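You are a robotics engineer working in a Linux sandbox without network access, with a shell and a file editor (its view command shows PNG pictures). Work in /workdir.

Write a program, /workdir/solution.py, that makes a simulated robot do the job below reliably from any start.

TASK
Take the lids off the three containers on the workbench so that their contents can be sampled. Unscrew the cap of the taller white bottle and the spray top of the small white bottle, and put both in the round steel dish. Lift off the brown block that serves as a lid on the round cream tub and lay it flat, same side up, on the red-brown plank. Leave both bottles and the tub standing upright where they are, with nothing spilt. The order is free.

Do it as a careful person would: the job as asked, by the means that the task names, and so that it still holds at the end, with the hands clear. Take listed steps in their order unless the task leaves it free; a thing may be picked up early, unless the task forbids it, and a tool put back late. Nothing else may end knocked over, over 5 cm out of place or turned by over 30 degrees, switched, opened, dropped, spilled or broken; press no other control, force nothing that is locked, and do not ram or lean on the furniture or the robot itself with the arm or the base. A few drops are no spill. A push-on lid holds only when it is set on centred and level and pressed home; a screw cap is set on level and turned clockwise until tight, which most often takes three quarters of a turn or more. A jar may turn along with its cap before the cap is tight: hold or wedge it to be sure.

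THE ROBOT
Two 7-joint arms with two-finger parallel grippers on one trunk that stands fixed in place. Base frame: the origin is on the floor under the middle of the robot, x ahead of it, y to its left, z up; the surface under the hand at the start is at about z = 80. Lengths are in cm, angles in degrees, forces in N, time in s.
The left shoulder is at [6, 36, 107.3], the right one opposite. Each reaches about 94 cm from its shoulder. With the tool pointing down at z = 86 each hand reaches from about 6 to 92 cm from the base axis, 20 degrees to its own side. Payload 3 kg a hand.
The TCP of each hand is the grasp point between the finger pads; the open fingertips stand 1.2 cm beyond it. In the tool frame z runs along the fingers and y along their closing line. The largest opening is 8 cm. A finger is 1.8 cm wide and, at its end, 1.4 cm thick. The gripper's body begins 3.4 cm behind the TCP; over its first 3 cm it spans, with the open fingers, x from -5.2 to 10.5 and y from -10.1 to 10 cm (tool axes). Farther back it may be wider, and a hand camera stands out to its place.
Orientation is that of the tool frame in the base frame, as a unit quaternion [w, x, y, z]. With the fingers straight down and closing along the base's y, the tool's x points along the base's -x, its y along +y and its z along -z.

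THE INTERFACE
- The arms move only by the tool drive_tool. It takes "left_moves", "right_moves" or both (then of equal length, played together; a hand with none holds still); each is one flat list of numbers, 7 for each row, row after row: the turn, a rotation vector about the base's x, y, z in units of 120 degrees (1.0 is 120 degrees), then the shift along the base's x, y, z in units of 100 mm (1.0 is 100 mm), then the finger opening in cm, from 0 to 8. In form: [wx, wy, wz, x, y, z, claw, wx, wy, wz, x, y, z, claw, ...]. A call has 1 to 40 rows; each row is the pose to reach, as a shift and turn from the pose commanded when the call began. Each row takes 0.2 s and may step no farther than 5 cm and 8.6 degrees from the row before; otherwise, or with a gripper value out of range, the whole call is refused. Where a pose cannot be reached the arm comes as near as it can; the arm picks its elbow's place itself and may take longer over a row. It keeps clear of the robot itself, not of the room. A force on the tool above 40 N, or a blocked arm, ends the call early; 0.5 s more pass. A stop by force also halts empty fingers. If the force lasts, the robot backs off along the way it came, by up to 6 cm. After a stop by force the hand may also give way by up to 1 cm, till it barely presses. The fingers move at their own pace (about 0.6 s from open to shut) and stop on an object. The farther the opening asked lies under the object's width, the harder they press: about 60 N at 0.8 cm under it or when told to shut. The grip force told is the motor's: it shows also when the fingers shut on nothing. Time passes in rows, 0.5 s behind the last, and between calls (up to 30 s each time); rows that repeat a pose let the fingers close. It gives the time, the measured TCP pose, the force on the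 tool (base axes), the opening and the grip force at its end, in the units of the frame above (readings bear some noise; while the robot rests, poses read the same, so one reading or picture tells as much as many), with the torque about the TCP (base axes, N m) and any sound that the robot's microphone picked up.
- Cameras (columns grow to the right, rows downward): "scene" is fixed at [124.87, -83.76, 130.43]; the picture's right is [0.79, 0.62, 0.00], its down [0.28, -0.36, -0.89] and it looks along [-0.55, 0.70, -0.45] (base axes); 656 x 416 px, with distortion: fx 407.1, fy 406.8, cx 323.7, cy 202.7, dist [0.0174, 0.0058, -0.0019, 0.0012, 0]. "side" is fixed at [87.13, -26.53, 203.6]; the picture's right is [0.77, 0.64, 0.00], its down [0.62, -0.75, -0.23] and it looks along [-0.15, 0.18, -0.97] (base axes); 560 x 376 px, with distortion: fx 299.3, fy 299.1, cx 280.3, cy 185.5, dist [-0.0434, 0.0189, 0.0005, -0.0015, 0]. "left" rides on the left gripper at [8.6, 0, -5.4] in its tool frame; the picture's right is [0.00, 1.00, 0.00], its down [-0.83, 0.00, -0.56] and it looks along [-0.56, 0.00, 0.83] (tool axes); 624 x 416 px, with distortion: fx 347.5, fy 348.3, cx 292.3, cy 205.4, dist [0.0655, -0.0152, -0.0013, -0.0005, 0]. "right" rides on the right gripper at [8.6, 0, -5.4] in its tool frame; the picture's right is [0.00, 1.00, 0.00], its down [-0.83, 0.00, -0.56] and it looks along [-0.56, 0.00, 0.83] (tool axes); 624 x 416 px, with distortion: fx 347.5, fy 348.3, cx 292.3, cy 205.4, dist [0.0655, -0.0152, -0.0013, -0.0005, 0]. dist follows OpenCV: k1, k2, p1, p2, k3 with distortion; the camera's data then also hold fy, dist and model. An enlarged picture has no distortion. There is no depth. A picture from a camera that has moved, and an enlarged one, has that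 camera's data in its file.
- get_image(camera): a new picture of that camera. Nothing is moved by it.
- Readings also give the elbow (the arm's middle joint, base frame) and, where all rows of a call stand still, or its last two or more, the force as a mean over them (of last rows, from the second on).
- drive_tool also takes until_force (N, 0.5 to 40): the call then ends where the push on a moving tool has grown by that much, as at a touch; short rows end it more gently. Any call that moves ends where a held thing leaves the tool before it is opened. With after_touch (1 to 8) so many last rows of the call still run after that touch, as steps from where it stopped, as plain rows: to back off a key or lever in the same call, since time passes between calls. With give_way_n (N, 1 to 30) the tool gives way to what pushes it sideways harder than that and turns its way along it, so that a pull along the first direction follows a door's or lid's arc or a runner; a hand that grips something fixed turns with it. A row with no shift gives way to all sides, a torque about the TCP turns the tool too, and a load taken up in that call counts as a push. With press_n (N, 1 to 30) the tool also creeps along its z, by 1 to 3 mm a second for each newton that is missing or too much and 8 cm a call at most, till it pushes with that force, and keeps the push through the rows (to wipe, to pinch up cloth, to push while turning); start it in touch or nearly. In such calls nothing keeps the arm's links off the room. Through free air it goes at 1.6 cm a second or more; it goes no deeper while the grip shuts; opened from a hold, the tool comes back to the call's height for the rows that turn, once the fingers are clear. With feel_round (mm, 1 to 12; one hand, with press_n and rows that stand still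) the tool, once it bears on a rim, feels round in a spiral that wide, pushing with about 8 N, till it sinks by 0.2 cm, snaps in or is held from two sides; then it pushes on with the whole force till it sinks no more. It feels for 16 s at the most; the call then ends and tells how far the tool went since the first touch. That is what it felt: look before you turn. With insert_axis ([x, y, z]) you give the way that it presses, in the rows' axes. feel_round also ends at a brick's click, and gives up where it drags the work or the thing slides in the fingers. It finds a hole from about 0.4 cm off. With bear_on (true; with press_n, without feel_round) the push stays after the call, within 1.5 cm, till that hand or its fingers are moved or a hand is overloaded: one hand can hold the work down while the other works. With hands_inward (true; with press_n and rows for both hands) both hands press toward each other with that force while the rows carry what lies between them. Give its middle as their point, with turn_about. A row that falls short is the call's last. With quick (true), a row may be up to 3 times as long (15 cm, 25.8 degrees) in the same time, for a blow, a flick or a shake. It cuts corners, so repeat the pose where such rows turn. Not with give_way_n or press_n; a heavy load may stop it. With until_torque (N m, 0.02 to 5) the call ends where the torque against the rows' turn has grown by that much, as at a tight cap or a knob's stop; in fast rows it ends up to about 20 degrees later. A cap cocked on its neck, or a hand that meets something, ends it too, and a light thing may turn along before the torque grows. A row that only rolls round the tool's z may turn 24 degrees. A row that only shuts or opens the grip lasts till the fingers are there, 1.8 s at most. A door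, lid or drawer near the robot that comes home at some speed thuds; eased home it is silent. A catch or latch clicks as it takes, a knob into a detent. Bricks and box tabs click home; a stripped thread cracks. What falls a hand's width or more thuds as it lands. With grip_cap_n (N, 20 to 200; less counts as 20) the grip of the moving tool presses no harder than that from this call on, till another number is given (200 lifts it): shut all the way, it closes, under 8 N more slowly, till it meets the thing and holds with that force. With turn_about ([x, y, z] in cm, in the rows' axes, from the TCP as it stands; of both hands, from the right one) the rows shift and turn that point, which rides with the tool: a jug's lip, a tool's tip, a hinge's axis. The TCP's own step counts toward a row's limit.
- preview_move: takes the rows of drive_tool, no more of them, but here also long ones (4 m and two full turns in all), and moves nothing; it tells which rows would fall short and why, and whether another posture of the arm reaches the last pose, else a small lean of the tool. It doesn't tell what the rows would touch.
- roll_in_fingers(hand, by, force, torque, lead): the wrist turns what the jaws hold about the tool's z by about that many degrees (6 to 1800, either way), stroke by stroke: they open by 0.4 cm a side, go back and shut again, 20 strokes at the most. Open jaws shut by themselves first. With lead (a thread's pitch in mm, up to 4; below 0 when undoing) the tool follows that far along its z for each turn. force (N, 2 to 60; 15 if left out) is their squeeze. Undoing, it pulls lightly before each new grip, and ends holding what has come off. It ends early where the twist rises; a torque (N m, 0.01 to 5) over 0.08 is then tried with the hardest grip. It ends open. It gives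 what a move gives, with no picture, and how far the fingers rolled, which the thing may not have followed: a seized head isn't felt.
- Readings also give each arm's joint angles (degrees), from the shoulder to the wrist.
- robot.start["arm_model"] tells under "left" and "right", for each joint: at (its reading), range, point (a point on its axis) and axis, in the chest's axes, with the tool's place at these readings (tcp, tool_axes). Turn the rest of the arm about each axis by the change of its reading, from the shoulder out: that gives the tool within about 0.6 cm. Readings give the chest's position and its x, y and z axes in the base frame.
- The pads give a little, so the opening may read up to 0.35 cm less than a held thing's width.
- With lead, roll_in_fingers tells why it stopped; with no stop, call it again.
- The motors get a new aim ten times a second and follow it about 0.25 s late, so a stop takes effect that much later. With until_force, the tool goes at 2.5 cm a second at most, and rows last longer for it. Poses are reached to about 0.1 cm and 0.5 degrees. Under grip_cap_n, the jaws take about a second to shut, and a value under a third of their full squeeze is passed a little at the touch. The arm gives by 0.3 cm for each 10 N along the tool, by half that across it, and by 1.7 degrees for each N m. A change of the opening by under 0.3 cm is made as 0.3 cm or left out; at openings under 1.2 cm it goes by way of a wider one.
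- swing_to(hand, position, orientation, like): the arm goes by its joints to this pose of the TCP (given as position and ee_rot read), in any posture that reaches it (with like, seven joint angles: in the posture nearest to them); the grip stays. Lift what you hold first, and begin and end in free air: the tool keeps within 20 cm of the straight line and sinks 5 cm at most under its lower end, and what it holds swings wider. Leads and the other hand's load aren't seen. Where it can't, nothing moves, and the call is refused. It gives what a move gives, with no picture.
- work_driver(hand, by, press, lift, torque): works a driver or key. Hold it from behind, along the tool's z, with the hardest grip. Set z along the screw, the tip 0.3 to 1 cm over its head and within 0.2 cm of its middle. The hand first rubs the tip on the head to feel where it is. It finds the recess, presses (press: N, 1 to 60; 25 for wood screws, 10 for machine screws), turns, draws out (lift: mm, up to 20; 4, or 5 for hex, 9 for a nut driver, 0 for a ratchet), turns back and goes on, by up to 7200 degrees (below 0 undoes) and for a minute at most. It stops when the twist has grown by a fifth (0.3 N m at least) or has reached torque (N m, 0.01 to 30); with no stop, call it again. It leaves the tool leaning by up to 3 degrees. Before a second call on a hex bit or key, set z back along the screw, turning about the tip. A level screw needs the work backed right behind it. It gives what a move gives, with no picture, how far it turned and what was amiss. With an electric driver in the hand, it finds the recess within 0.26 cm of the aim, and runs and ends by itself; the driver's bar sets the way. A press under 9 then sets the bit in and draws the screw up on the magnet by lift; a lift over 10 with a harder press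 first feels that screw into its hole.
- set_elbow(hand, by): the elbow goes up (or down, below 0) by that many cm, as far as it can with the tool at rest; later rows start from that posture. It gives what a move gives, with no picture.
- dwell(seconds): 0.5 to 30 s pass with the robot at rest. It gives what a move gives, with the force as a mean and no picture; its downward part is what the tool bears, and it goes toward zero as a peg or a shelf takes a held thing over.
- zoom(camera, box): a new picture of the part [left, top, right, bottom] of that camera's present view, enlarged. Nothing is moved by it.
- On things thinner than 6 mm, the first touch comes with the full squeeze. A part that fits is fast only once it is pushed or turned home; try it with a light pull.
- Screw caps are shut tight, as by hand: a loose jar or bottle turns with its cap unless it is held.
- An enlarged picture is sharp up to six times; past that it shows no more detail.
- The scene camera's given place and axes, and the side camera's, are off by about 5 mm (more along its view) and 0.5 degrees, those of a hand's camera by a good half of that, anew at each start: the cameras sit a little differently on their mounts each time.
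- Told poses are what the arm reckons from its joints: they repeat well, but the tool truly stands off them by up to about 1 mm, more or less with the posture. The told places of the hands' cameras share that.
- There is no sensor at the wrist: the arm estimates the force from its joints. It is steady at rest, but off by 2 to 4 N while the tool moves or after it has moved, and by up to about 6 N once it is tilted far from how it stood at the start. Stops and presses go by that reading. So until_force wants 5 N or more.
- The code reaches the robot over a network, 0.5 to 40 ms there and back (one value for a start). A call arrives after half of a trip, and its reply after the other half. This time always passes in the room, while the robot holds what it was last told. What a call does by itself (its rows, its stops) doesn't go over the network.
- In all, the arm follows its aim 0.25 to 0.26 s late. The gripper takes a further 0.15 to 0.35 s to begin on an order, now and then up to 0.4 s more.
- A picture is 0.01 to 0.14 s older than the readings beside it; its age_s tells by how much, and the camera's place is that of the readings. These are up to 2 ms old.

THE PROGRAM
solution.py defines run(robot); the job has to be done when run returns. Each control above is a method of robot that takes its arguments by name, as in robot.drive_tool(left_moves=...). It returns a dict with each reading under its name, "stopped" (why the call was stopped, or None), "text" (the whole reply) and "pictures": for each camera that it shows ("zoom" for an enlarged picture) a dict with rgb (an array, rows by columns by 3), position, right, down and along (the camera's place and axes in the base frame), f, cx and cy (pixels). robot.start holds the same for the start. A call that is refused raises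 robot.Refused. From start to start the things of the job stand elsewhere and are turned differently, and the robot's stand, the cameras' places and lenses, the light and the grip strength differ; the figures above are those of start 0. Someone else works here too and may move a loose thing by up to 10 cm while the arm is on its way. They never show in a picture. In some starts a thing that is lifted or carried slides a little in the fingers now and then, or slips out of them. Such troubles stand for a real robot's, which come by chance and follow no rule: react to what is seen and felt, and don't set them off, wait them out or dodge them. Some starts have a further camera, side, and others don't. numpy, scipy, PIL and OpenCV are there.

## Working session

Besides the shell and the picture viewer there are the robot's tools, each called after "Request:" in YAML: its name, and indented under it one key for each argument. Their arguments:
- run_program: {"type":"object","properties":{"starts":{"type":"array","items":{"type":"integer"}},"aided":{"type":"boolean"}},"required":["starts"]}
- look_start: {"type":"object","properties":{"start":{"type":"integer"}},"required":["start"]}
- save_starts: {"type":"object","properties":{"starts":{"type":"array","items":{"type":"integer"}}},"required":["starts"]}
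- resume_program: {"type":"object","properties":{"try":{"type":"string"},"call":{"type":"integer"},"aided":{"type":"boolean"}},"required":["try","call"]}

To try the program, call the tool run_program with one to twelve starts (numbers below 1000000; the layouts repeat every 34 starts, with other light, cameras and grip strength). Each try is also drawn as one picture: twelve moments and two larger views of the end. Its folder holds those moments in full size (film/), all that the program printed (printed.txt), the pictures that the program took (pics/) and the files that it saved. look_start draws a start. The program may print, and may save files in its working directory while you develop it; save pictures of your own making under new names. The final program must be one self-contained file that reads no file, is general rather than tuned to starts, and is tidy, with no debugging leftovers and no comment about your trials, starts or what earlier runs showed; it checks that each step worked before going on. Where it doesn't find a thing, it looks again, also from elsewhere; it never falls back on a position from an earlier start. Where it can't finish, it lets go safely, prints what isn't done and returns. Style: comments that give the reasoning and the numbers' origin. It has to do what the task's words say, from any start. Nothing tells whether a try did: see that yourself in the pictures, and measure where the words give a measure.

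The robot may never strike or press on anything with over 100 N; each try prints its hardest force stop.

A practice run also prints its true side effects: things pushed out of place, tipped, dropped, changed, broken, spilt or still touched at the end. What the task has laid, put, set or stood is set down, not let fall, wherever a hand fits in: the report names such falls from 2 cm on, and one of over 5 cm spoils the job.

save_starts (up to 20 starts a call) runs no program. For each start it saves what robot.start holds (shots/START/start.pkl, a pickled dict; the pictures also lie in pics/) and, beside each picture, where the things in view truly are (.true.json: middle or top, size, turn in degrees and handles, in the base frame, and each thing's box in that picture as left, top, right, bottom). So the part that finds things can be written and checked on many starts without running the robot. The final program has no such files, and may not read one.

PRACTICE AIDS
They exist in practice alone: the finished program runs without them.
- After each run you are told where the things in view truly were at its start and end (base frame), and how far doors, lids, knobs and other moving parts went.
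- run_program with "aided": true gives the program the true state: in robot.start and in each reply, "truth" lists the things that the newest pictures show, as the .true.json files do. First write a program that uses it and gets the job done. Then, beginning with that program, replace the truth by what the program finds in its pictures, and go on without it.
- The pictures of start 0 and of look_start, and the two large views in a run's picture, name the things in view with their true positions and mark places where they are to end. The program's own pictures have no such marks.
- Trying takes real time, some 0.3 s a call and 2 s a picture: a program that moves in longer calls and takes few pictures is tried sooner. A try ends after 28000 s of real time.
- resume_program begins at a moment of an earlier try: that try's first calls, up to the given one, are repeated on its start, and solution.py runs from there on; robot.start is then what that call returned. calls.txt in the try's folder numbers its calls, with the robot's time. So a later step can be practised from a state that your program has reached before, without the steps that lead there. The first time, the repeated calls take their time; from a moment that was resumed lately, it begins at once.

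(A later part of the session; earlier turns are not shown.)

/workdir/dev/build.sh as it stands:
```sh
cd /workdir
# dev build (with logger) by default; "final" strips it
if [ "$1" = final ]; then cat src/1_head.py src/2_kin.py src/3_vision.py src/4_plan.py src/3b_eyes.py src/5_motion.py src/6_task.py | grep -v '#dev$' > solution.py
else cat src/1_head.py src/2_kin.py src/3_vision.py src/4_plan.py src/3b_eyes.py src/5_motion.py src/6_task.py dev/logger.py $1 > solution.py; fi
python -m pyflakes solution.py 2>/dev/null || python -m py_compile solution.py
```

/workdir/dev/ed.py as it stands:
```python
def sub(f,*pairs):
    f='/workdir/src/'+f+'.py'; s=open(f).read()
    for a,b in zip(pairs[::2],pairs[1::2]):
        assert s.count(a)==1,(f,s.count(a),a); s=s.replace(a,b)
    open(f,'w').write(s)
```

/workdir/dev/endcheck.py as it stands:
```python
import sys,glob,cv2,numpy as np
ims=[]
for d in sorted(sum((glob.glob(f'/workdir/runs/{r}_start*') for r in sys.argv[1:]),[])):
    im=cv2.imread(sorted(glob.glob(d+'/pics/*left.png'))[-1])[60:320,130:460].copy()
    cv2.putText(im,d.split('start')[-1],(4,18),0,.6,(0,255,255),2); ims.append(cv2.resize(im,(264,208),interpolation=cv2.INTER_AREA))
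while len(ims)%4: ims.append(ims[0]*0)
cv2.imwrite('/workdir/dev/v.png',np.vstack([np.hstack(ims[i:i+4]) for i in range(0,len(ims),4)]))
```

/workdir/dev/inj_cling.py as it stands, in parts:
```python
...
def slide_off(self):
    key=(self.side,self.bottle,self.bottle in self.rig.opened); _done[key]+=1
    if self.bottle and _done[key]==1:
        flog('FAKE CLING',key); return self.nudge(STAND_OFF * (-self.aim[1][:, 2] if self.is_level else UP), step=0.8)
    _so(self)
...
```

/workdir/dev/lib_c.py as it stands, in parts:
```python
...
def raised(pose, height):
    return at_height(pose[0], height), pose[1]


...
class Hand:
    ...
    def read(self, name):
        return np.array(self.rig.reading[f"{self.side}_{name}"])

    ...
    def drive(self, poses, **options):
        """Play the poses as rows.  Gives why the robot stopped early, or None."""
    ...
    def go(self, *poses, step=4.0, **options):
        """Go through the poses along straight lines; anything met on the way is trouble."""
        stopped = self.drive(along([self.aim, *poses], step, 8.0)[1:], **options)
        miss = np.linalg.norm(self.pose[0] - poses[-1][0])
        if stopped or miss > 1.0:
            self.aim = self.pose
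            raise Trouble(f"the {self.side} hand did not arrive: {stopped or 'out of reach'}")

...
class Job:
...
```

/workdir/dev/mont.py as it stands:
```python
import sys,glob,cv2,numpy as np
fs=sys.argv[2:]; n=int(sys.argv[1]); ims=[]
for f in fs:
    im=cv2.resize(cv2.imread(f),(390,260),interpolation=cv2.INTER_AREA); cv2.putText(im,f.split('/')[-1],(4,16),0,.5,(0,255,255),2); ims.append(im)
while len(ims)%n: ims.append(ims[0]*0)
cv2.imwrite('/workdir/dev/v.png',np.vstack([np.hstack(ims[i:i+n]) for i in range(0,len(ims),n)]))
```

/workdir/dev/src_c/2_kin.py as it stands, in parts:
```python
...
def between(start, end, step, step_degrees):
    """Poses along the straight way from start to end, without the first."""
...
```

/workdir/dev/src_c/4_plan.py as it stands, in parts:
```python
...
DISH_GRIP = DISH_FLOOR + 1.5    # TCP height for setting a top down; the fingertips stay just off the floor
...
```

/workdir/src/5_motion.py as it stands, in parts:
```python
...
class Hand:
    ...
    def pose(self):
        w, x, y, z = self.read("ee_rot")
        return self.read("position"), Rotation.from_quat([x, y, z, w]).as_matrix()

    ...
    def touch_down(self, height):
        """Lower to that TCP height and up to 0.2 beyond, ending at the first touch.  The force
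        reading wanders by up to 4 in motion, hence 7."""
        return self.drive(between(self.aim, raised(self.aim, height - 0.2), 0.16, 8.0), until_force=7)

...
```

```bash
cd /workdir && cat > /tmp/e3.py <<'E'
import sys; sys.path.insert(0,'/workdir/dev')
from ed import sub
sub('3b_eyes',"best.support > 0.5 and followed","best.support > 0.45 and followed")
sub('6_task','''        grasp = hand.aim
        for _ in range(3):
            hand.slide_off()
''','''        grasp = hand.aim
        if hand.read("finger_gap") < 1.0:   # whatever it was has slipped out
            hand.bottle = None
        for _ in range(3):
            hand.slide_off()
''')
E
python /tmp/e3.py; sed -n 155,168p runs/053_start1055/calls.txt; cat runs/067_start1055/printed.txt; cat > dev/exp_dish.py <<'E'


def run(robot):
    job=Job(robot); L=job.left; L.claw=0.0
    def show(tag,st=None,pic=False):
        r=dict(job.reading); t=[t for t in robot.get_image(camera='left').get('truth',[]) if t['name'] in('sprayer collar','bottle cap','steel parts dish')] if pic else []
        print(f"{tag:6s}",(st or '')[:70],r['left_position'],r['left_contact_force'],r['left_finger_gap'],[(t['name'][:6],t['centre'],t['tilt'],t['foot_top_z']) for t in t])
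    show('start',pic=True)
    L.go(raised(L.aim,2.6),step=0.4); show('2.6',pic=True)
    for h in np.arange(2.4,1.55,-0.1): show(f'{h:.1f}',L.drive([raised(L.aim,h)]),pic=h<1.65 or abs(h-2)<.01)
E
cat dev/lib_c.py dev/exp_dish.py > solution.py
```

```text
155 216.9 s drive_tool
156 218.1 s drive_tool
157 221.0 s drive_tool
158 221.8 s drive_tool
159 222.9 s drive_tool
160 230.5 s drive_tool
161 230.5 s get_image
162 238.1 s drive_tool
163 239.1 s drive_tool
164 240.4 s drive_tool
165 242.7 s drive_tool
166 242.8 s get_image
167 245.1 s swing_to
168 246.6 s drive_tool
stopped in row 34 (left hand): the force on the tool passed its limit at 40 N (the readings are from after the stop); the commanded pose is now the measured one [54.37, 31.89, 81.78] [0.7, 0.1, -0.7] [0.07, -0.11, -0.06] 2.27 | R [71.0, 16.67, 85.92] [2.7, 0.6, -0.2]
```

Request:
resume_program:
  try: "053_start1055"
  call: 161
  aided: true

```text
start 1055: the program ran to its end; ended at 240 s after 14 calls; force stops 0; side effects: spray bottle is still touched; spray bottle/cap is still touched; picture: runs/073_start1055/film.png
truly, at the start (base frame, cm): refill bottle middle [60.5, -1.2, 87.4], turned -170.0 degrees; steel parts dish middle [55.4, 33.0, 81.9], turned -11.0 degrees; small spray bottle middle [71.1, 16.6, 85.1], turned -42.0 degrees; sanding block middle [68.0, -10.0, 90.0], turned 90.0 degrees; hardwood plank middle [61.4, -39.0, 80.9], turned -84.0 degrees; spray button middle [71.1, 16.6, 91.5], slid to -0.0 (shut 0.0, open 0.4); sprayer collar middle [71.1, 16.6, 89.8], turned -42.0 degrees; bottle cap middle [60.5, -1.2, 94.3], turned -170.0 degrees; screw tub middle [68.0, -10.0, 84.3], turned 90.0 degrees
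truly, at the end (base frame, cm): refill bottle middle [60.6, -0.7, 87.4], turned -166.0 degrees; steel parts dish middle [55.4, 33.0, 81.9], turned -11.0 degrees; small spray bottle middle [71.0, 16.7, 85.1], turned -42.0 degrees; sanding block middle [61.7, -39.1, 83.3], turned 96.0 degrees; hardwood plank middle [61.4, -39.0, 80.9], turned -84.0 degrees; sprayer collar middle [54.4, 32.1, 81.5], turned -48.0 degrees; spray button middle [54.1, 31.6, 83.1], slid to -0.0 (shut 0.0, open 0.4); bottle cap middle [56.9, 34.0, 81.2], turned 101.0 degrees; screw tub middle [68.0, -10.0, 84.3], turned 90.0 degrees; sanding pad middle [102.2, 15.1, 81.7], turned 90.0 degrees; edge band strip middle [102.0, 6.9, 80.6], turned 128.0 degrees; plastic chip middle [106.9, 19.1, 80.1], turned 125.0 degrees; steel rule middle [112.5, 10.0, 87.3], turned 162.0 degrees; steel tube offcut middle [107.1, -8.1, 82.5], turned 140.0 degrees; drill shaving middle [98.4, 51.4, 80.4], turned -176.0 degrees
truly, parts that move: spray button slides from 0 (shut) to 4 (open) mm: -0 at the start, -0 to -0 on the way, -0 at the end
start   [54.33, 31.89, 87.05] [0.2, 1.3, -0.3] 2.27 [('steel ', [55.4, 33.0, 81.9], 0, [80.0, 83.8]), ('spraye', [54.5, 32.0, 86.8], 22, [85.6, 88.0]), ('bottle', [56.9, 34.0, 81.2], 0, [80.4, 82.0])]
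2.6     [54.34, 31.94, 82.6] [-0.9, -0.8, 1.9] 2.27 [('steel ', [55.4, 33.0, 81.9], 0, [80.0, 83.8]), ('spraye', [54.5, 32.1, 82.3], 22, [81.1, 83.5]), ('bottle', [56.9, 34.0, 81.2], 0, [80.4, 82.0])]
2.4     [54.35, 31.93, 82.41] [-0.6, -0.5, 1.3] 2.27 []
2.3     [54.35, 31.94, 82.3] [-0.3, 0.1, 0.3] 2.27 []
2.2     [54.33, 31.95, 82.17] [-0.4, -0.1, 1.3] 2.27 []
2.1     [54.32, 31.95, 82.09] [0.2, 0.8, 0.9] 2.27 []
2.0     [54.32, 31.95, 81.99] [0.7, 1.5, -0.7] 2.27 [('steel ', [55.4, 33.0, 81.9], 0, [80.0, 83.8]), ('spraye', [54.4, 32.1, 81.7], 22, [80.5, 82.9]), ('bottle', [56.9, 34.0, 81.2], 0, [80.4, 82.0])]
1.9     [54.32, 31.95, 82.0] [0.7, 1.5, -0.7] 2.27 []
1.8     [54.34, 31.94, 81.86] [1.3, 1.2, 0.7] 2.27 []
1.7     [54.34, 31.93, 81.77] [1.3, 0.8, 2.3] 2.27 []
1.6     [54.34, 31.93, 81.77] [0.8, 1.1, 3.9] 2.27 [('steel ', [55.4, 33.0, 81.9], 0, [80.0, 83.8]), ('spraye', [54.4, 32.1, 81.5], 22, [80.3, 82.7]), ('bottle', [56.9, 34.0, 81.2], 0, [80.4, 82.0])]
```

```bash
cd /workdir && cp dev/final_c.py solution.py; d=$(ls -d runs/*_start1055 | tail -1); python dev/mont.py 2 $(ls $d/pics/*.png | tail -2)
```

```text
(no output)
```

View /workdir/dev/v.png

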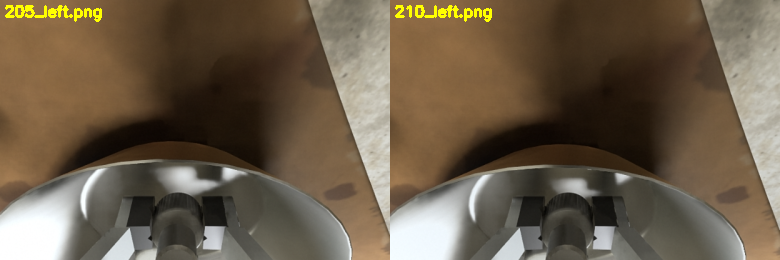

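```bash
cd /workdir && cat > /tmp/e4.py <<'E'
import sys; sys.path.insert(0,'/workdir/dev')
from ed import sub
sub('5_motion','''        """Lower to that TCP height and up to 0.2 beyond, ending at the first touch.  The force
        reading wanders by up to 4 in motion, hence 7."""
        return self.drive(between(self.aim, raised(self.aim, height - 0.2), 0.16, 8.0), until_force=7)
''','''        """Lower to that TCP height and up to 0.2 beyond, ending at the first touch.  The force
        reading wanders by up to 4 in motion, hence 7.  The last 0.5 goes slower still, since a hard
        thing on a hard floor gives a jolt in proportion to the speed."""
        near, end = raised(self.aim, height + 0.3), raised(self.aim, height - 0.2)
        self.drive(between(self.aim, near, 0.16, 8.0) + between(near, end, 0.05, 8.0), until_force=7)
''')
E
python /tmp/e4.py; grep -n touch_down src/*; cat > dev/exp_dish.py <<'E'


def run(robot):
    job=Job(robot); L=job.left; L.claw=0.0; a=L.aim
    for i in range(8):
        L.touch_down(DISH_GRIP); print((job.reading['stopped'] or '')[:70],L.pose[0],L.read('contact_force'))
        L.go(raised(a,3.0+0.03*i),step=1)
E
sh dev/build.sh dev/exp_dish.py
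```

```text
src/5_motion.py:102:    def touch_down(self, height):
src/6_task.py:76:        hand.touch_down(height)
src/6_task.py:105:            hand.touch_down(1.5)            # at the lowest, the fingertips end just over the bench
```

Request:
resume_program:
  try: "053_start1055"
  call: 161

```text
start 1055: the program ran to its end; ended at 274 s after 17 calls; force stops 0; side effects: spray bottle is still touched; spray bottle/cap is still touched; picture: runs/074_start1055/film.png
truly, at the start (base frame, cm): refill bottle middle [60.5, -1.2, 87.4], turned -170.0 degrees; steel parts dish middle [55.4, 33.0, 81.9], turned -11.0 degrees; small spray bottle middle [71.1, 16.6, 85.1], turned -42.0 degrees; sanding block middle [68.0, -10.0, 90.0], turned 90.0 degrees; hardwood plank middle [61.4, -39.0, 80.9], turned -84.0 degrees; spray button middle [71.1, 16.6, 91.5], slid to -0.0 (shut 0.0, open 0.4); sprayer collar middle [71.1, 16.6, 89.8], turned -42.0 degrees; bottle cap middle [60.5, -1.2, 94.3], turned -170.0 degrees; screw tub middle [68.0, -10.0, 84.3], turned 90.0 degrees
truly, at the end (base frame, cm): refill bottle middle [60.6, -0.7, 87.4], turned -166.0 degrees; steel parts dish middle [55.4, 33.0, 81.9], turned -11.0 degrees; small spray bottle middle [71.0, 16.7, 85.1], turned -42.0 degrees; sanding block middle [61.7, -39.1, 83.3], turned 96.0 degrees; hardwood plank middle [61.4, -39.0, 80.9], turned -84.0 degrees; sprayer collar middle [54.4, 32.0, 82.9], turned -48.0 degrees; spray button middle [54.1, 31.5, 84.5], slid to -0.0 (shut 0.0, open 0.4); bottle cap middle [56.9, 34.0, 81.2], turned 101.0 degrees; screw tub middle [68.0, -10.0, 84.3], turned 90.0 degrees; sanding pad middle [102.2, 15.1, 81.7], turned 90.0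 degrees; edge band strip middle [102.0, 6.9, 80.6], turned 128.0 degrees; plastic chip middle [106.9, 19.1, 80.1], turned 125.0 degrees; steel rule middle [112.5, 10.0, 87.3], turned 162.0 degrees; steel tube offcut middle [107.1, -8.1, 82.5], turned 140.0 degrees; drill shaving middle [98.4, 51.4, 80.4], turned -176.0 degrees
truly, parts that move: spray button slides from 0 (shut) to 4 (open) mm: -0 at the start, -0 to -0 on the way, -0 at the end
 [54.38 31.95 81.79] [ 2.  -0.2  2.2]
stopped in row 15 (left hand): the force on the tool changed by as muc [54.32 31.94 81.77] [1.7 1.4 2.1]
 [54.34 31.88 81.79] [ 0.9 -0.9  3.7]
stopped in row 16 (left hand): the force on the tool changed by as muc [54.4  31.89 81.8 ] [0.3 0.  2.9]
stopped in row 16 (left hand): the force on the tool changed by as muc [54.3  31.91 81.79] [0.6 0.5 3.1]
stopped in row 16 (left hand): the force on the tool changed by as muc [54.33 31.87 81.78] [-1.1 -0.7  3.5]
stopped in row 16 (left hand): the force on the tool changed by as muc [54.29 31.88 81.78] [-0.4  2.   2.1]
stopped in row 17 (left hand): the force on the tool changed by as muc [54.36 31.9  81.78] [ 0.3 -0.5  1.7]
```

```bash
cd /workdir && sh dev/build.sh final && cp solution.py dev/final_d.py && python -m pyflakes solution.py; awk 'length>120' solution.py; grep -n "dbg\|log(\|#dev\|instrument" solution.py; diff dev/final_c.py dev/final_d.py
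```

```text
360:        red, green, blue = np.moveaxis(np.log(cv2.GaussianBlur(rgb, (0, 0), 0.6) + 8), 2, 0)
31a32
>     neck_z: float       # the same for the bare neck, which is slimmer and has the shoulder just below
38,39c39,40
< BOTTLES = {"tall bottle": Bottle("cap", 2.45, 1.4, 14.55, 0.0),
<            "spray bottle": Bottle("spray top", 1.9, 1.2, 10.05, 22.0)}
---
> BOTTLES = {"tall bottle": Bottle("cap", 2.45, 1.4, 14.55, 14.8, 0.0),
>            "spray bottle": Bottle("spray top", 1.9, 1.2, 10.05, 10.65, 22.0)}
1015a1017,1035
>     def shows_plank(self, hand):
>         """Whether the plank still lies under the block in the hand.  From so near, too little of its
>         outline shows for a fit; but of nine lines along its top, one at most may lack its colour."""
>         view, place = self.snap(hand), self.things["plank"]
>         x, y = np.meshgrid(*(np.linspace(1 - size / 2, size / 2 - 1, n) for size, n in zip(PLANK, (80, 9))))
>         lines = at_height(place, PLANK[2]) + np.stack([x, y, 0 * x], -1) @ turn("z", place[2]).T
>         red = sample(self.scenes([view], "plank", "red")[0][1], view.project(lines))
>         return np.sum((red > 0.5).sum(1) < np.isfinite(red).sum(1) / 3) <= 1
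> 
>     def came_along(self, hand, grasp):
>         """Whether the hand's bottle has followed it most of the way from the pose grasp."""
>         view, shift = self.snap(hand), hand.aim[0] - grasp[0]
>         scenes, shape = [(view, view.masked("pale"))], self.shapes(hand.bottle)[0]
>         fits = [fit_outline(scenes, shape, [*tcp[:2], 0.0, tcp[2] - grasp[0][2]], 0.8)
>                 for tcp in (grasp[0], hand.aim[0])]
>         best = max(fits, key=lambda fit: fit.support)
>         followed = np.r_[best.place[:2] - grasp[0][:2], best.place[3]]
>         return best.support > 0.45 and followed @ shift > 0.6 * shift @ shift
> 
1066a1087
>         self.bottle = None              # the bottle that the fingers were shut on, until they are rid of it
1138,1140c1159,1161
<     def release(self):
<         """Open by 1 only and slide the pads off backward: a thing can cling to a pad for a few
<         seconds, and a finger that opened wide would take it along."""
---
>     def slide_off(self):
>         """Open by 1 only and slide the pads off backward: a thing can cling to a pad, and a finger
>         that opened wide would take it along."""
1142,1153c1163
<         if self.is_level:
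<             self.nudge(-STAND_OFF * self.aim[1][:, 2], step=0.8)
<             self.set_claw(8.0)          # the fingertips are still beside the bottle as they rise
<         else:
<             self.nudge(STAND_OFF * UP, step=0.8)
< 
<     def give_up(self):
<         """Set down whatever the hand holds where it is, and let go."""
<         if self.claw == 0 and not self.is_level and self.read("finger_gap") > 1.0:
<             self.touch_down(1.5)            # at the lowest, the fingertips end just over the bench
<         if self.claw == 0 or self.aim[0][2] < BENCH + HOVER_Z - 0.5:
<             self.release()
---
>         self.nudge(STAND_OFF * (-self.aim[1][:, 2] if self.is_level else UP), step=0.8)
1165,1166c1175,1178
<         reading wanders by up to 4 in motion, hence 7."""
<         return self.drive(between(self.aim, raised(self.aim, height - 0.2), 0.16, 8.0), until_force=7)
---
>         reading wanders by up to 4 in motion, hence 7.  The last 0.5 goes slower still, since a hard
>         thing on a hard floor gives a jolt in proportion to the speed."""
>         near, end = raised(self.aim, height + 0.3), raised(self.aim, height - 0.2)
>         self.drive(between(self.aim, near, 0.16, 8.0) + between(near, end, 0.05, 8.0), until_force=7)
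1229a1242
> GENTLE = 30         # grip on a bottle's bare wall where no torque is needed: pads sink into it and may cling
1241a1255
>         self.opening = None         # how the hands work on the bottle that is being held
1303c1317
<         hand.release()
---
>         self.let_go(hand)
1305a1320,1344
>     def let_go(self, hand):
>         """Take the fingers off what they hold.  A bottle that comes along is put back and let go anew."""
>         grasp = hand.aim
>         if hand.read("finger_gap") < 1.0:   # whatever it was has slipped out
>             hand.bottle = None
>         for _ in range(3):
>             hand.slide_off()
>             if not (hand.bottle and self.eyes.came_along(hand, grasp)):
>                 hand.bottle = None
>                 if hand.is_level:
>                     hand.set_claw(8.0)      # the fingertips are still beside the bottle as they rise
>                 return
>             hand.go(grasp, step=0.8)
>             hand.set_claw(0.0, force=20)    # this centres it again
>             if hand.is_level:
>                 self.peel_off_holder()
>         raise Trouble(f"the {hand.bottle} clings to the {hand.side} hand")
> 
>     def give_up(self, hand):
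>         """Set down whatever the hand holds where it is, and let go."""
>         if hand.claw == 0 and not hand.is_level and hand.read("finger_gap") > 1.0:
>             hand.touch_down(1.5)            # at the lowest, the fingertips end just over the bench
>         if hand.claw == 0 or hand.aim[0][2] < BENCH + HOVER_Z - 0.5:
>             self.let_go(hand)
> 
1340,1342c1379
<         try:
<             self.confirm(hand, "plank", {"plank": planned["plank"]})
<         except Trouble:
---
>         if not self.eyes.shows_plank(hand):
1344c1381
<             raise
---
>             raise Trouble("the plank has been moved")
1358,1359c1395,1396
<         bare = name in self.opened      # then it is taken by the neck: slimmer, and with the shoulder just below
<         height, width = bottle.grip_z + 0.25 * bare, 2 * bottle.lid_radius - 0.4 * bare
---
>         bare = name in self.opened
>         height, width = bottle.neck_z if bare else bottle.grip_z, 2 * bottle.lid_radius - 0.4 * bare
1371,1373c1408
<         if bare:        # the fingertips may graze the shoulder: they should meet it slowly, from 0.2 a side
<             hand.set_claw(width + 0.4)
<         hand.set_claw(0.0, force=200)
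---
>         hand.set_claw(0.0, force=GENTLE if bare else 200)
1375a1411
>         hand.bottle = name
1385c1421
<         hand.release()
---
>         self.let_go(hand)
1402c1438
<         self.confirm(self.left, name, planned)
---
>         from_above = self.confirm(self.left, name, planned)[:2]
1404c1440,1442
<         place = self.confirm(hand, name, planned)
---
>         # The hand's own camera tells left from right well, but depth only half as well as the other one.
>         place, ahead = self.confirm(hand, name, planned)[:2], direction(plan.hold_heading)[:2]
>         place = place + ahead * ((from_above - place) @ ahead)
1405a1444
>         hand.set_claw(0.0, force=20)        # jaws that meet the thin wall at speed sink into it and may cling
1409c1448,1449
<         self.homes.setdefault(name, place[:2])
---
>         hand.bottle, self.opening = name, plan
>         self.homes.setdefault(name, place)
1501c1541
<         self.right.give_up()
---
>         self.give_up(self.right)
1503a1544,1568
>     def peel_off_holder(self):
>         """The left hand keeps the bottle upright while the holding pad that clings to it is pulled
>         away, which takes about 25.  Both close along that pull, so that the bottle cannot swing."""
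>         left, right, plan = self.left, self.right, self.opening
>         name, grasp = right.bottle, right.aim
>         top = at_height(grasp[0], BOTTLES[name].neck_z if name in self.opened else BOTTLES[name].grip_z)
>         facing = plan.hold_heading + 180 * round((plan.turn_heading - plan.hold_heading) / 180)
>         axes = pointing_down(facing, plan.turn_lean)
>         left.set_claw(2 * BOTTLES[name].lid_radius + 1.8)
>         left.travel(raised((top, pointing_down(plan.turn_heading, plan.turn_lean)), HOVER_Z), plan.turn_joints)
>         left.go((top + 4.5 * UP, axes))
>         left.descend((top, axes))
>         for force in (20, 200):
>             left.set_claw(0.0, force)
>         left.bottle = name
>         right.set_claw(8.0)
>         for _ in range(5):
>             pull = right.read("contact_force") @ grasp[1][:, 1]
>             if abs(pull) < 6:               # within what the reading wanders
>                 break
>             right.drive([(right.aim[0] - 0.5 * np.sign(pull) * grasp[1][:, 1], grasp[1])])
>         right.drive([grasp])
>         self.let_go(left)
>         left.park()
> 
1606c1671,1672
<         """Take the steps that are left, each up to five times, then look the work over."""
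---
>         """Take the steps that are left, each up to five times, then look the work over.  With a
>         bottle stuck to a hand, nothing more can be done safely."""
1609c1675
<         while True:
---
>         while not (self.left.bottle or self.right.bottle):
1625,1626c1691,1693
<         """Let go and withdraw both hands, the upper one first.  One stage's failure does not bar the next."""
<         for hand, stage in itertools.product((self.left, self.right), (Hand.give_up, Hand.rise, Hand.park)):
---
>         """Let go and withdraw both hands, the upper one first.  One stage's failure does not bar the
>         next, but a hand never leaves with a bottle on it."""
>         for hand, stage in itertools.product((self.left, self.right), (self.give_up, Hand.rise, Hand.park)):
1629c1696,1697
<                 stage(hand)
---
>                 if stage == self.give_up or not hand.bottle:
>                     stage(hand)
1639a1708,1710
>     for hand in (job.left, job.right):
>         if hand.bottle:
>             print(f"not done: the {hand.side} hand is not clear of the {hand.bottle}")
python3.13: No module named pyflakes
```

```bash
cd /workdir; cmp solution.py dev/final_d.py
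```

```text
(no output)
```

Request:
run_program:
  starts: [1101]

```text
start 1101: the program ran to its end; ended at 365 s after 279 calls; force stops 0; side effects: none; picture: runs/075_start1101/film.png
truly, at the start (base frame, cm): refill bottle middle [76.8, 13.2, 87.4], turned -84.0 degrees; steel parts dish middle [59.8, 32.0, 81.9], turned -1.0 degrees; small spray bottle middle [69.1, 7.5, 85.1], turned 12.0 degrees; sanding block middle [73.0, -10.0, 90.0], turned 90.0 degrees; hardwood plank middle [89.2, -24.0, 80.9], turned 3.0 degrees; bottle cap middle [76.8, 13.2, 94.3], turned -84.0 degrees; spray button middle [69.1, 7.5, 91.5], slid to -0.0 (shut 0.0, open 0.4); sprayer collar middle [69.1, 7.5, 89.8], turned 12.0 degrees; screw tub middle [73.0, -10.0, 84.3], turned 90.0 degrees
truly, at the end (base frame, cm): refill bottle middle [76.9, 13.4, 87.4], turned -84.0 degrees; steel parts dish middle [59.8, 32.0, 81.9], turned -1.0 degrees; small spray bottle middle [69.2, 7.5, 85.1], turned 14.0 degrees; sanding block middle [89.1, -24.0, 83.3], turned 3.0 degrees; hardwood plank middle [89.2, -24.0, 80.9], turned 3.0 degrees; spray button middle [59.1, 31.1, 82.8], slid to -0.0 (shut 0.0, open 0.4); bottle cap middle [59.7, 33.7, 81.2], turned -145.0 degrees; sprayer collar middle [59.1, 31.1, 81.1], turned -21.0 degrees
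truly, parts that move: spray button slides from 0 (shut) to 4 (open) mm: -0 at the start, -0 to -0 on the way, -0 at the end
```

View /workdir/runs/075_start1101/film.png

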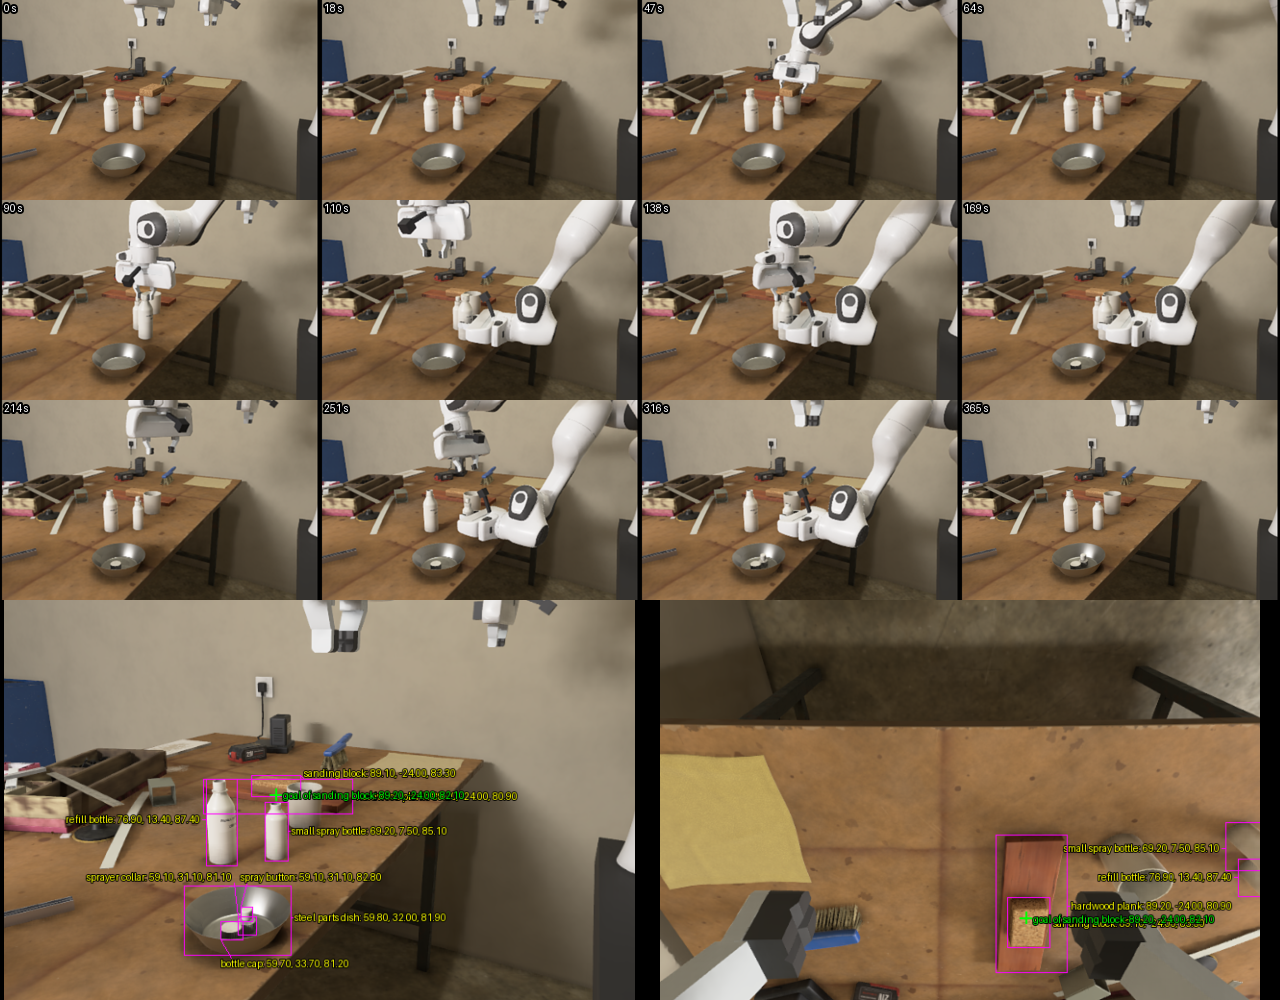

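```bash
cd /workdir; cat runs/075_start1101/printed.txt
```

```text
(no output)
```

Request:
run_program:
  starts: [1100,1102,1103,1104,1105,1106,1107,1108,1109,1110,1111,1112]

```text
start 1100: the program ran to its end; ended at 345 s after 238 calls; force stops 0; side effects: none; picture: runs/076_start1100/film.png
truly, at the start (base frame, cm): refill bottle middle [55.3, 9.6, 87.4], turned -83.0 degrees; steel parts dish middle [62.4, 27.2, 81.9], turned -64.0 degrees; small spray bottle middle [70.7, 13.1, 85.1], turned -144.0 degrees; sanding block middle [73.0, -10.0, 90.0], turned 90.0 degrees; hardwood plank middle [83.9, -30.3, 80.9], turned -8.0 degrees; bottle cap middle [55.3, 9.6, 94.3], turned -83.0 degrees; spray button middle [70.7, 13.1, 91.5], slid to -0.0 (shut 0.0, open 0.4); screw tub middle [73.0, -10.0, 84.3], turned 90.0 degrees; sprayer collar middle [70.7, 13.1, 89.8], turned -144.0 degrees
truly, at the end (base frame, cm): refill bottle middle [55.3, 9.6, 87.4], turned -83.0 degrees; steel parts dish middle [62.4, 27.2, 81.9], turned -64.0 degrees; small spray bottle middle [70.7, 13.2, 85.1], turned -140.0 degrees; sanding block middle [84.0, -30.3, 83.3], turned 172.0 degrees; hardwood plank middle [83.9, -30.3, 80.9], turned -8.0 degrees; spray button middle [61.6, 28.0, 82.8], slid to -0.0 (shut 0.0, open 0.4); sprayer collar middle [61.6, 28.0, 81.1], turned 125.0 degrees; bottle cap middle [63.2, 25.9, 81.2], turned -173.0 degrees
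truly, parts that move: spray button slides from 0 (shut) to 4 (open) mm: -0 at the start, -0 to -0 on the way, -0 at the end

start 1102: the program ran to its end; ended at 329 s after 230 calls; force stops 0; side effects: none; picture: runs/076_start1102/film.png
truly, at the start (base frame, cm): refill bottle middle [57.8, 2.2, 87.4], turned 146.0 degrees; steel parts dish middle [56.7, 37.4, 81.9], turned 177.0 degrees; small spray bottle middle [56.1, 16.8, 85.1], turned -119.0 degrees; sanding block middle [73.0, -5.0, 90.0], turned 90.0 degrees; hardwood plank middle [82.5, -40.8, 80.9], turned -3.0 degrees; spray button middle [56.1, 16.8, 91.5], slid to -0.0 (shut 0.0, open 0.4); sprayer collar middle [56.1, 16.8, 89.8], turned -119.0 degrees; bottle cap middle [57.8, 2.2, 94.3], turned 146.0 degrees; screw tub middle [73.0, -5.0, 84.3], turned 90.0 degrees
truly, at the end (base frame, cm): refill bottle middle [57.4, 1.3, 87.4], turned 159.0 degrees; steel parts dish middle [56.7, 37.4, 81.9], turned 177.0 degrees; small spray bottle middle [56.1, 16.9, 85.1], turned -119.0 degrees; sanding block middle [82.6, -40.8, 83.3], turned 177.0 degrees; hardwood plank middle [82.5, -40.8, 80.9], turned -3.0 degrees; spray button middle [58.3, 39.5, 82.8], slid to -0.0 (shut 0.0, open 0.4); bottle cap middle [56.5, 35.9, 81.2], turned 114.0 degrees; sprayer collar middle [58.3, 39.5, 81.1], turned -128.0 degrees
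truly, parts that move: spray button slides from 0 (shut) to 4 (open) mm: -0 at the start, -0 to -0 on the way, -0 at the end; battery release button slides from 0 (shut) to 4 (open) mm: -0 at the start, -0 to -0 on the way, -0 at the end

start 1103: the program ran to its end; ended at 296 s after 210 calls; force stops 0; side effects: none; picture: runs/076_start1103/film.png
truly, at the start (base frame, cm): refill bottle middle [59.9, 6.5, 87.4], turned -76.0 degrees; steel parts dish middle [65.7, 39.6, 81.9], turned -170.0 degrees; small spray bottle middle [66.1, 19.7, 85.1], turned -66.0 degrees; sanding block middle [78.0, -5.0, 90.0], turned 90.0 degrees; hardwood plank middle [77.8, -36.7, 80.9], turned -71.0 degrees; bottle cap middle [59.9, 6.5, 94.3], turned -76.0 degrees; spray button middle [66.1, 19.7, 91.5], slid to -0.0 (shut 0.0, open 0.4); sprayer collar middle [66.1, 19.7, 89.8], turned -66.0 degrees; screw tub middle [78.0, -5.0, 84.3], turned 90.0 degrees
truly, at the end (base frame, cm): refill bottle middle [60.0, 6.5, 87.4], turned -77.0 degrees; steel parts dish middle [65.6, 39.6, 81.9], turned -171.0 degrees; small spray bottle middle [66.1, 19.6, 85.1], turned -63.0 degrees; sanding block middle [77.8, -36.7, 83.3], turned 109.0 degrees; hardwood plank middle [77.8, -36.7, 80.9], turned -71.0 degrees; spray button middle [65.2, 41.9, 82.8], slid to -0.0 (shut 0.0, open 0.4); sprayer collar middle [65.2, 41.9, 81.1], turned -19.0 degrees; bottle cap middle [66.4, 38.4, 81.2], turned -78.0 degrees
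truly, parts that move: spray button slides from 0 (shut) to 4 (open) mm: -0 at the start, -0 to -0 on the way, -0 at the end

start 1104: the program ran to its end; ended at 350 s after 245 calls; force stops 0; side effects: none; picture: runs/076_start1104/film.png
truly, at the start (base frame, cm): refill bottle middle [63.1, 7.2, 87.4], turned 54.0 degrees; steel parts dish middle [76.0, 52.2, 81.9], turned -5.0 degrees; small spray bottle middle [77.2, 15.6, 85.1], turned 8.0 degrees; sanding block middle [78.0, -5.0, 90.0], turned 90.0 degrees; hardwood plank middle [71.1, -34.5, 80.9], turned -153.0 degrees; bottle cap middle [63.1, 7.2, 94.3], turned 54.0 degrees; spray button middle [77.2, 15.6, 91.5], slid to -0.0 (shut 0.0, open 0.4); sprayer collar middle [77.2, 15.6, 89.8], turned 8.0 degrees; screw tub middle [78.0, -5.0, 84.3], turned 90.0 degrees
truly, at the end (base frame, cm): refill bottle middle [63.3, 7.2, 87.4], turned 53.0 degrees; steel parts dish middle [76.0, 52.2, 81.9], turned -5.0 degrees; small spray bottle middle [77.2, 15.7, 85.1], turned 9.0 degrees; sanding block middle [71.0, -34.4, 83.3], turned 27.0 degrees; hardwood plank middle [71.1, -34.5, 80.9], turned -153.0 degrees
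truly, parts that move: spray button slides from 0 (shut) to 4 (open) mm: -0 at the start, -0 to -0 on the way, -0 at the end; blower trigger slides from 0 (shut) to 7 (open) mm: -0 at the start, -0 to -0 on the way, -0 at the end; battery release button slides from 0 (shut) to 4 (open) mm: -0 at the start, -0 to -0 on the way, -0 at the end

start 1105: the program ran to its end; ended at 303 s after 217 calls; force stops 0; side effects: none; picture: runs/076_start1105/film.png
truly, at the start (base frame, cm): refill bottle middle [65.2, 21.1, 87.4], turned 112.0 degrees; steel parts dish middle [71.4, 33.9, 81.9], turned -89.0 degrees; small spray bottle middle [55.7, 26.3, 85.1], turned -27.0 degrees; sanding block middle [68.0, -5.0, 90.0], turned 90.0 degrees; hardwood plank middle [76.0, -30.8, 80.9], turned 4.0 degrees; spray button middle [55.7, 26.3, 91.5], slid to -0.0 (shut 0.0, open 0.4); bottle cap middle [65.2, 21.1, 94.3], turned 112.0 degrees; sprayer collar middle [55.7, 26.3, 89.8], turned -27.0 degrees; screw tub middle [68.0, -5.0, 84.3], turned 90.0 degrees
truly, at the end (base frame, cm): refill bottle middle [65.3, 21.1, 87.4], turned 115.0 degrees; steel parts dish middle [71.4, 33.9, 81.9], turned -89.0 degrees; small spray bottle middle [55.7, 26.4, 85.1], turned -26.0 degrees; sanding block middle [76.0, -30.7, 83.3], turned 4.0 degrees; hardwood plank middle [76.0, -30.8, 80.9], turned 4.0 degrees
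truly, parts that move: spray button slides from 0 (shut) to 4 (open) mm: -0 at the start, -0 to -0 on the way, -0 at the end

start 1106: the program ran to its end; ended at 292 s after 206 calls; force stops 0; side effects: none; picture: runs/076_start1106/film.png
truly, at the start (base frame, cm): refill bottle middle [66.1, 23.9, 87.4], turned 117.0 degrees; steel parts dish middle [61.9, 64.0, 81.9], turned 93.0 degrees; small spray bottle middle [49.7, 23.5, 85.1], turned -78.0 degrees; sanding block middle [68.0, 0.0, 90.0], turned 90.0 degrees; hardwood plank middle [65.2, -33.9, 80.9], turned 58.0 degrees; bottle cap middle [66.1, 23.9, 94.3], turned 117.0 degrees; spray button middle [49.7, 23.5, 91.5], slid to -0.0 (shut 0.0, open 0.4); sprayer collar middle [49.7, 23.5, 89.8], turned -78.0 degrees; screw tub middle [68.0, 0.0, 84.3], turned 90.0 degrees
truly, at the end (base frame, cm): refill bottle middle [66.2, 23.8, 87.4], turned 117.0 degrees; steel parts dish middle [61.9, 64.0, 81.9], turned 92.0 degrees; small spray bottle middle [49.7, 23.5, 85.1], turned -78.0 degrees; sanding block middle [65.2, -33.9, 83.3], turned 58.0 degrees; hardwood plank middle [65.2, -33.9, 80.9], turned 58.0 degrees
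truly, parts that move: spray button slides from 0 (shut) to 4 (open) mm: -0 at the start, -0 to -0 on the way, -0 at the end; battery release button slides from 0 (shut) to 4 (open) mm: -0 at the start, -0 to -0 on the way, -0 at the end; blower trigger slides from 0 (shut) to 7 (open) mm: -0 at the start, -0 to -0 on the way, -0 at the end

start 1107: the program ran to its end; ended at 379 s after 269 calls; force stops 0; side effects: none; picture: runs/076_start1107/film.png
truly, at the start (base frame, cm): refill bottle middle [65.9, 17.6, 87.4], turned -9.0 degrees; steel parts dish middle [59.4, 60.7, 81.9], turned 111.0 degrees; small spray bottle middle [68.8, 29.6, 85.1], turned -76.0 degrees; sanding block middle [73.0, 0.0, 90.0], turned 90.0 degrees; hardwood plank middle [79.3, -21.9, 80.9], turned -4.0 degrees; bottle cap middle [65.9, 17.6, 94.3], turned -9.0 degrees; spray button middle [68.8, 29.6, 91.5], slid to -0.0 (shut 0.0, open 0.4); sprayer collar middle [68.8, 29.6, 89.8], turned -76.0 degrees; screw tub middle [73.0, 0.0, 84.3], turned 90.0 degrees
truly, at the end (base frame, cm): refill bottle middle [65.7, 17.6, 87.4], turned -11.0 degrees; steel parts dish middle [59.4, 60.7, 81.9], turned 111.0 degrees; small spray bottle middle [68.8, 29.7, 85.1], turned -73.0 degrees; sanding block middle [79.4, -21.8, 83.3], turned 175.0 degrees; hardwood plank middle [79.3, -21.9, 80.9], turned -4.0 degrees; spray button middle [59.0, 59.5, 82.8], slid to -0.0 (shut 0.0, open 0.4); sprayer collar middle [59.0, 59.5, 81.1], turned -2.0 degrees
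truly, parts that move: spray button slides from 0 (shut) to 4 (open) mm: -0 at the start, -0 to -0 on the way, -0 at the end

start 1108: the program ran to its end; ended at 348 s after 239 calls; force stops 0; side effects: none; picture: runs/076_start1108/film.png
truly, at the start (base frame, cm): refill bottle middle [55.4, 14.0, 87.4], turned -77.0 degrees; steel parts dish middle [61.1, 57.6, 81.9], turned 41.0 degrees; small spray bottle middle [65.7, 10.5, 85.1], turned 119.0 degrees; sanding block middle [68.0, -5.0, 90.0], turned 90.0 degrees; hardwood plank middle [59.2, -30.7, 80.9], turned -137.0 degrees; bottle cap middle [55.4, 14.0, 94.3], turned -77.0 degrees; spray button middle [65.7, 10.5, 91.5], slid to -0.0 (shut 0.0, open 0.4); sprayer collar middle [65.7, 10.5, 89.8], turned 119.0 degrees; screw tub middle [68.0, -5.0, 84.3], turned 90.0 degrees
truly, at the end (base frame, cm): refill bottle middle [55.4, 14.1, 87.4], turned -77.0 degrees; steel parts dish middle [61.1, 57.6, 81.9], turned 40.0 degrees; small spray bottle middle [65.8, 10.4, 85.1], turned 112.0 degrees; sanding block middle [59.1, -30.9, 83.3], turned 44.0 degrees; hardwood plank middle [59.2, -30.7, 80.9], turned -137.0 degrees; spray button middle [60.2, 57.0, 82.8], slid to -0.0 (shut 0.0, open 0.4); sprayer collar middle [60.2, 57.0, 81.1], turned 110.0 degrees
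truly, parts that move: spray button slides from 0 (shut) to 4 (open) mm: -0 at the start, -0 to -0 on the way, -0 at the end

start 1109: the program ran to its end; ended at 290 s after 204 calls; force stops 0; side effects: none; picture: runs/076_start1109/film.png
truly, at the start (base frame, cm): refill bottle middle [49.1, 17.6, 87.4], turned 29.0 degrees; steel parts dish middle [66.8, 47.7, 81.9], turned -120.0 degrees; small spray bottle middle [71.7, 20.8, 85.1], turned -11.0 degrees; sanding block middle [68.0, -10.0, 90.0], turned 90.0 degrees; hardwood plank middle [63.9, -47.2, 80.9], turned 175.0 degrees; bottle cap middle [49.1, 17.6, 94.3], turned 29.0 degrees; spray button middle [71.7, 20.8, 91.5], slid to -0.0 (shut 0.0, open 0.4); sprayer collar middle [71.7, 20.8, 89.8], turned -11.0 degrees; screw tub middle [68.0, -10.0, 84.3], turned 90.0 degrees
truly, at the end (base frame, cm): refill bottle middle [49.1, 17.5, 87.4], turned 30.0 degrees; steel parts dish middle [66.8, 47.7, 81.9], turned -120.0 degrees; small spray bottle middle [71.7, 20.7, 85.1], turned -11.0 degrees; sanding block middle [64.0, -47.2, 83.3], turned 175.0 degrees; hardwood plank middle [63.9, -47.2, 80.9], turned 175.0 degrees; spray button middle [66.0, 50.0, 82.8], slid to -0.0 (shut 0.0, open 0.4); bottle cap middle [67.2, 46.2, 81.2], turned 0.0 degrees; sprayer collar middle [66.0, 50.0, 81.1], turned -101.0 degrees
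truly, parts that move: spray button slides from 0 (shut) to 4 (open) mm: -0 at the start, -0 to -0 on the way, -0 at the end; battery release button slides from 0 (shut) to 4 (open) mm: -0 at the start, -0 to -0 on the way, -0 at the end

start 1110: the program ran to its end; ended at 377 s after 285 calls; force stops 0; side effects: none; picture: runs/076_start1110/film.png
truly, at the start (base frame, cm): refill bottle middle [72.3, 10.9, 87.4], turned -88.0 degrees; steel parts dish middle [65.5, 35.1, 81.9], turned 56.0 degrees; small spray bottle middle [58.3, 18.1, 85.1], turned 100.0 degrees; sanding block middle [73.0, -10.0, 90.0], turned 90.0 degrees; hardwood plank middle [87.8, -32.1, 80.9], turned 143.0 degrees; spray button middle [58.3, 18.1, 91.5], slid to -0.0 (shut 0.0, open 0.4); sprayer collar middle [58.3, 18.1, 89.8], turned 100.0 degrees; bottle cap middle [72.3, 10.9, 94.3], turned -88.0 degrees; screw tub middle [73.0, -10.0, 84.3], turned 90.0 degrees
truly, at the end (base frame, cm): refill bottle middle [72.5, 11.0, 87.4], turned -87.0 degrees; steel parts dish middle [65.5, 35.1, 81.9], turned 56.0 degrees; small spray bottle middle [58.3, 18.2, 85.1], turned 101.0 degrees; sanding block middle [87.7, -31.9, 83.3], turned 143.0 degrees; hardwood plank middle [87.8, -32.1, 80.9], turned 143.0 degrees; spray button middle [65.5, 36.2, 82.8], slid to -0.0 (shut 0.0, open 0.4); sprayer collar middle [65.5, 36.2, 81.1], turned -29.0 degrees; bottle cap middle [65.7, 33.6, 81.2], turned -88.0 degrees
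truly, parts that move: spray button slides from 0 (shut) to 4 (open) mm: -0 at the start, -0 to -0 on the way, -0 at the end
the fingers missed the spray top; looking again

start 1111: the program ran to its end; ended at 365 s after 267 calls; force stops 0; side effects: none; picture: runs/076_start1111/film.png
truly, at the start (base frame, cm): refill bottle middle [64.7, -0.6, 87.4], turned -112.0 degrees; steel parts dish middle [69.0, 41.8, 81.9], turned 178.0 degrees; small spray bottle middle [77.4, 16.7, 85.1], turned -56.0 degrees; sanding block middle [73.0, -10.0, 90.0], turned 90.0 degrees; hardwood plank middle [82.1, -20.1, 80.9], turned -1.0 degrees; spray button middle [77.4, 16.7, 91.5], slid to -0.0 (shut 0.0, open 0.4); sprayer collar middle [77.4, 16.7, 89.8], turned -56.0 degrees; bottle cap middle [64.7, -0.6, 94.3], turned -112.0 degrees; screw tub middle [73.0, -10.0, 84.3], turned 90.0 degrees
truly, at the end (base frame, cm): refill bottle middle [64.6, -0.6, 87.4], turned -112.0 degrees; steel parts dish middle [69.0, 41.8, 81.9], turned 178.0 degrees; small spray bottle middle [77.4, 16.7, 85.1], turned -52.0 degrees; sanding block middle [82.2, -20.1, 83.3], turned 179.0 degrees; hardwood plank middle [82.1, -20.1, 80.9], turned -1.0 degrees; bottle cap middle [67.6, 40.7, 81.2], turned 165.0 degrees
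truly, parts that move: spray button slides from 0 (shut) to 4 (open) mm: -0 at the start, -0 to -0 on the way, -0 at the end; blower trigger slides from 0 (shut) to 7 (open) mm: -0 at the start, -0 to -0 on the way, -0 at the end
the left hand did not arrive: stopped in row 27 (left hand): the held thing left the tool; the commanded pose is now the measured one; looking again

start 1112: the program ran to its end; ended at 293 s after 206 calls; force stops 0; side effects: none; picture: runs/076_start1112/film.png
truly, at the start (base frame, cm): refill bottle middle [72.0, 27.0, 87.4], turned 94.0 degrees; steel parts dish middle [70.5, 45.5, 81.9], turned -43.0 degrees; small spray bottle middle [72.2, 12.4, 85.1], turned -77.0 degrees; sanding block middle [73.0, -5.0, 90.0], turned 90.0 degrees; hardwood plank middle [91.2, -23.3, 80.9], turned -4.0 degrees; bottle cap middle [72.0, 27.0, 94.3], turned 94.0 degrees; screw tub middle [73.0, -5.0, 84.3], turned 90.0 degrees; spray button middle [72.2, 12.4, 91.5], slid to -0.0 (shut 0.0, open 0.4); sprayer collar middle [72.2, 12.4, 89.8], turned -77.0 degrees
truly, at the end (base frame, cm): refill bottle middle [72.0, 27.0, 87.4], turned 95.0 degrees; steel parts dish middle [70.5, 45.5, 81.9], turned -43.0 degrees; small spray bottle middle [72.2, 12.4, 85.1], turned -77.0 degrees; sanding block middle [91.1, -23.2, 83.3], turned -4.0 degrees; hardwood plank middle [91.2, -23.3, 80.9], turned -4.0 degrees
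truly, parts that move: spray button slides from 0 (shut) to 4 (open) mm: -0 at the start, -0 to -0 on the way, -0 at the end; battery release button slides from 0 (shut) to 4 (open) mm: -0 at the start, -0 to -0 on the way, -0 at the end
```

```bash
cd /workdir; for d in runs/076_*; do [ -s $d/printed.txt ] && echo $d && cat $d/printed.txt; done; python dev/endcheck.py 076
```

```text
runs/076_start1110
the fingers missed the spray top; looking again
runs/076_start1111
the left hand did not arrive: stopped in row 27 (left hand): the held thing left the tool; the commanded pose is now the measured one; looking again
```

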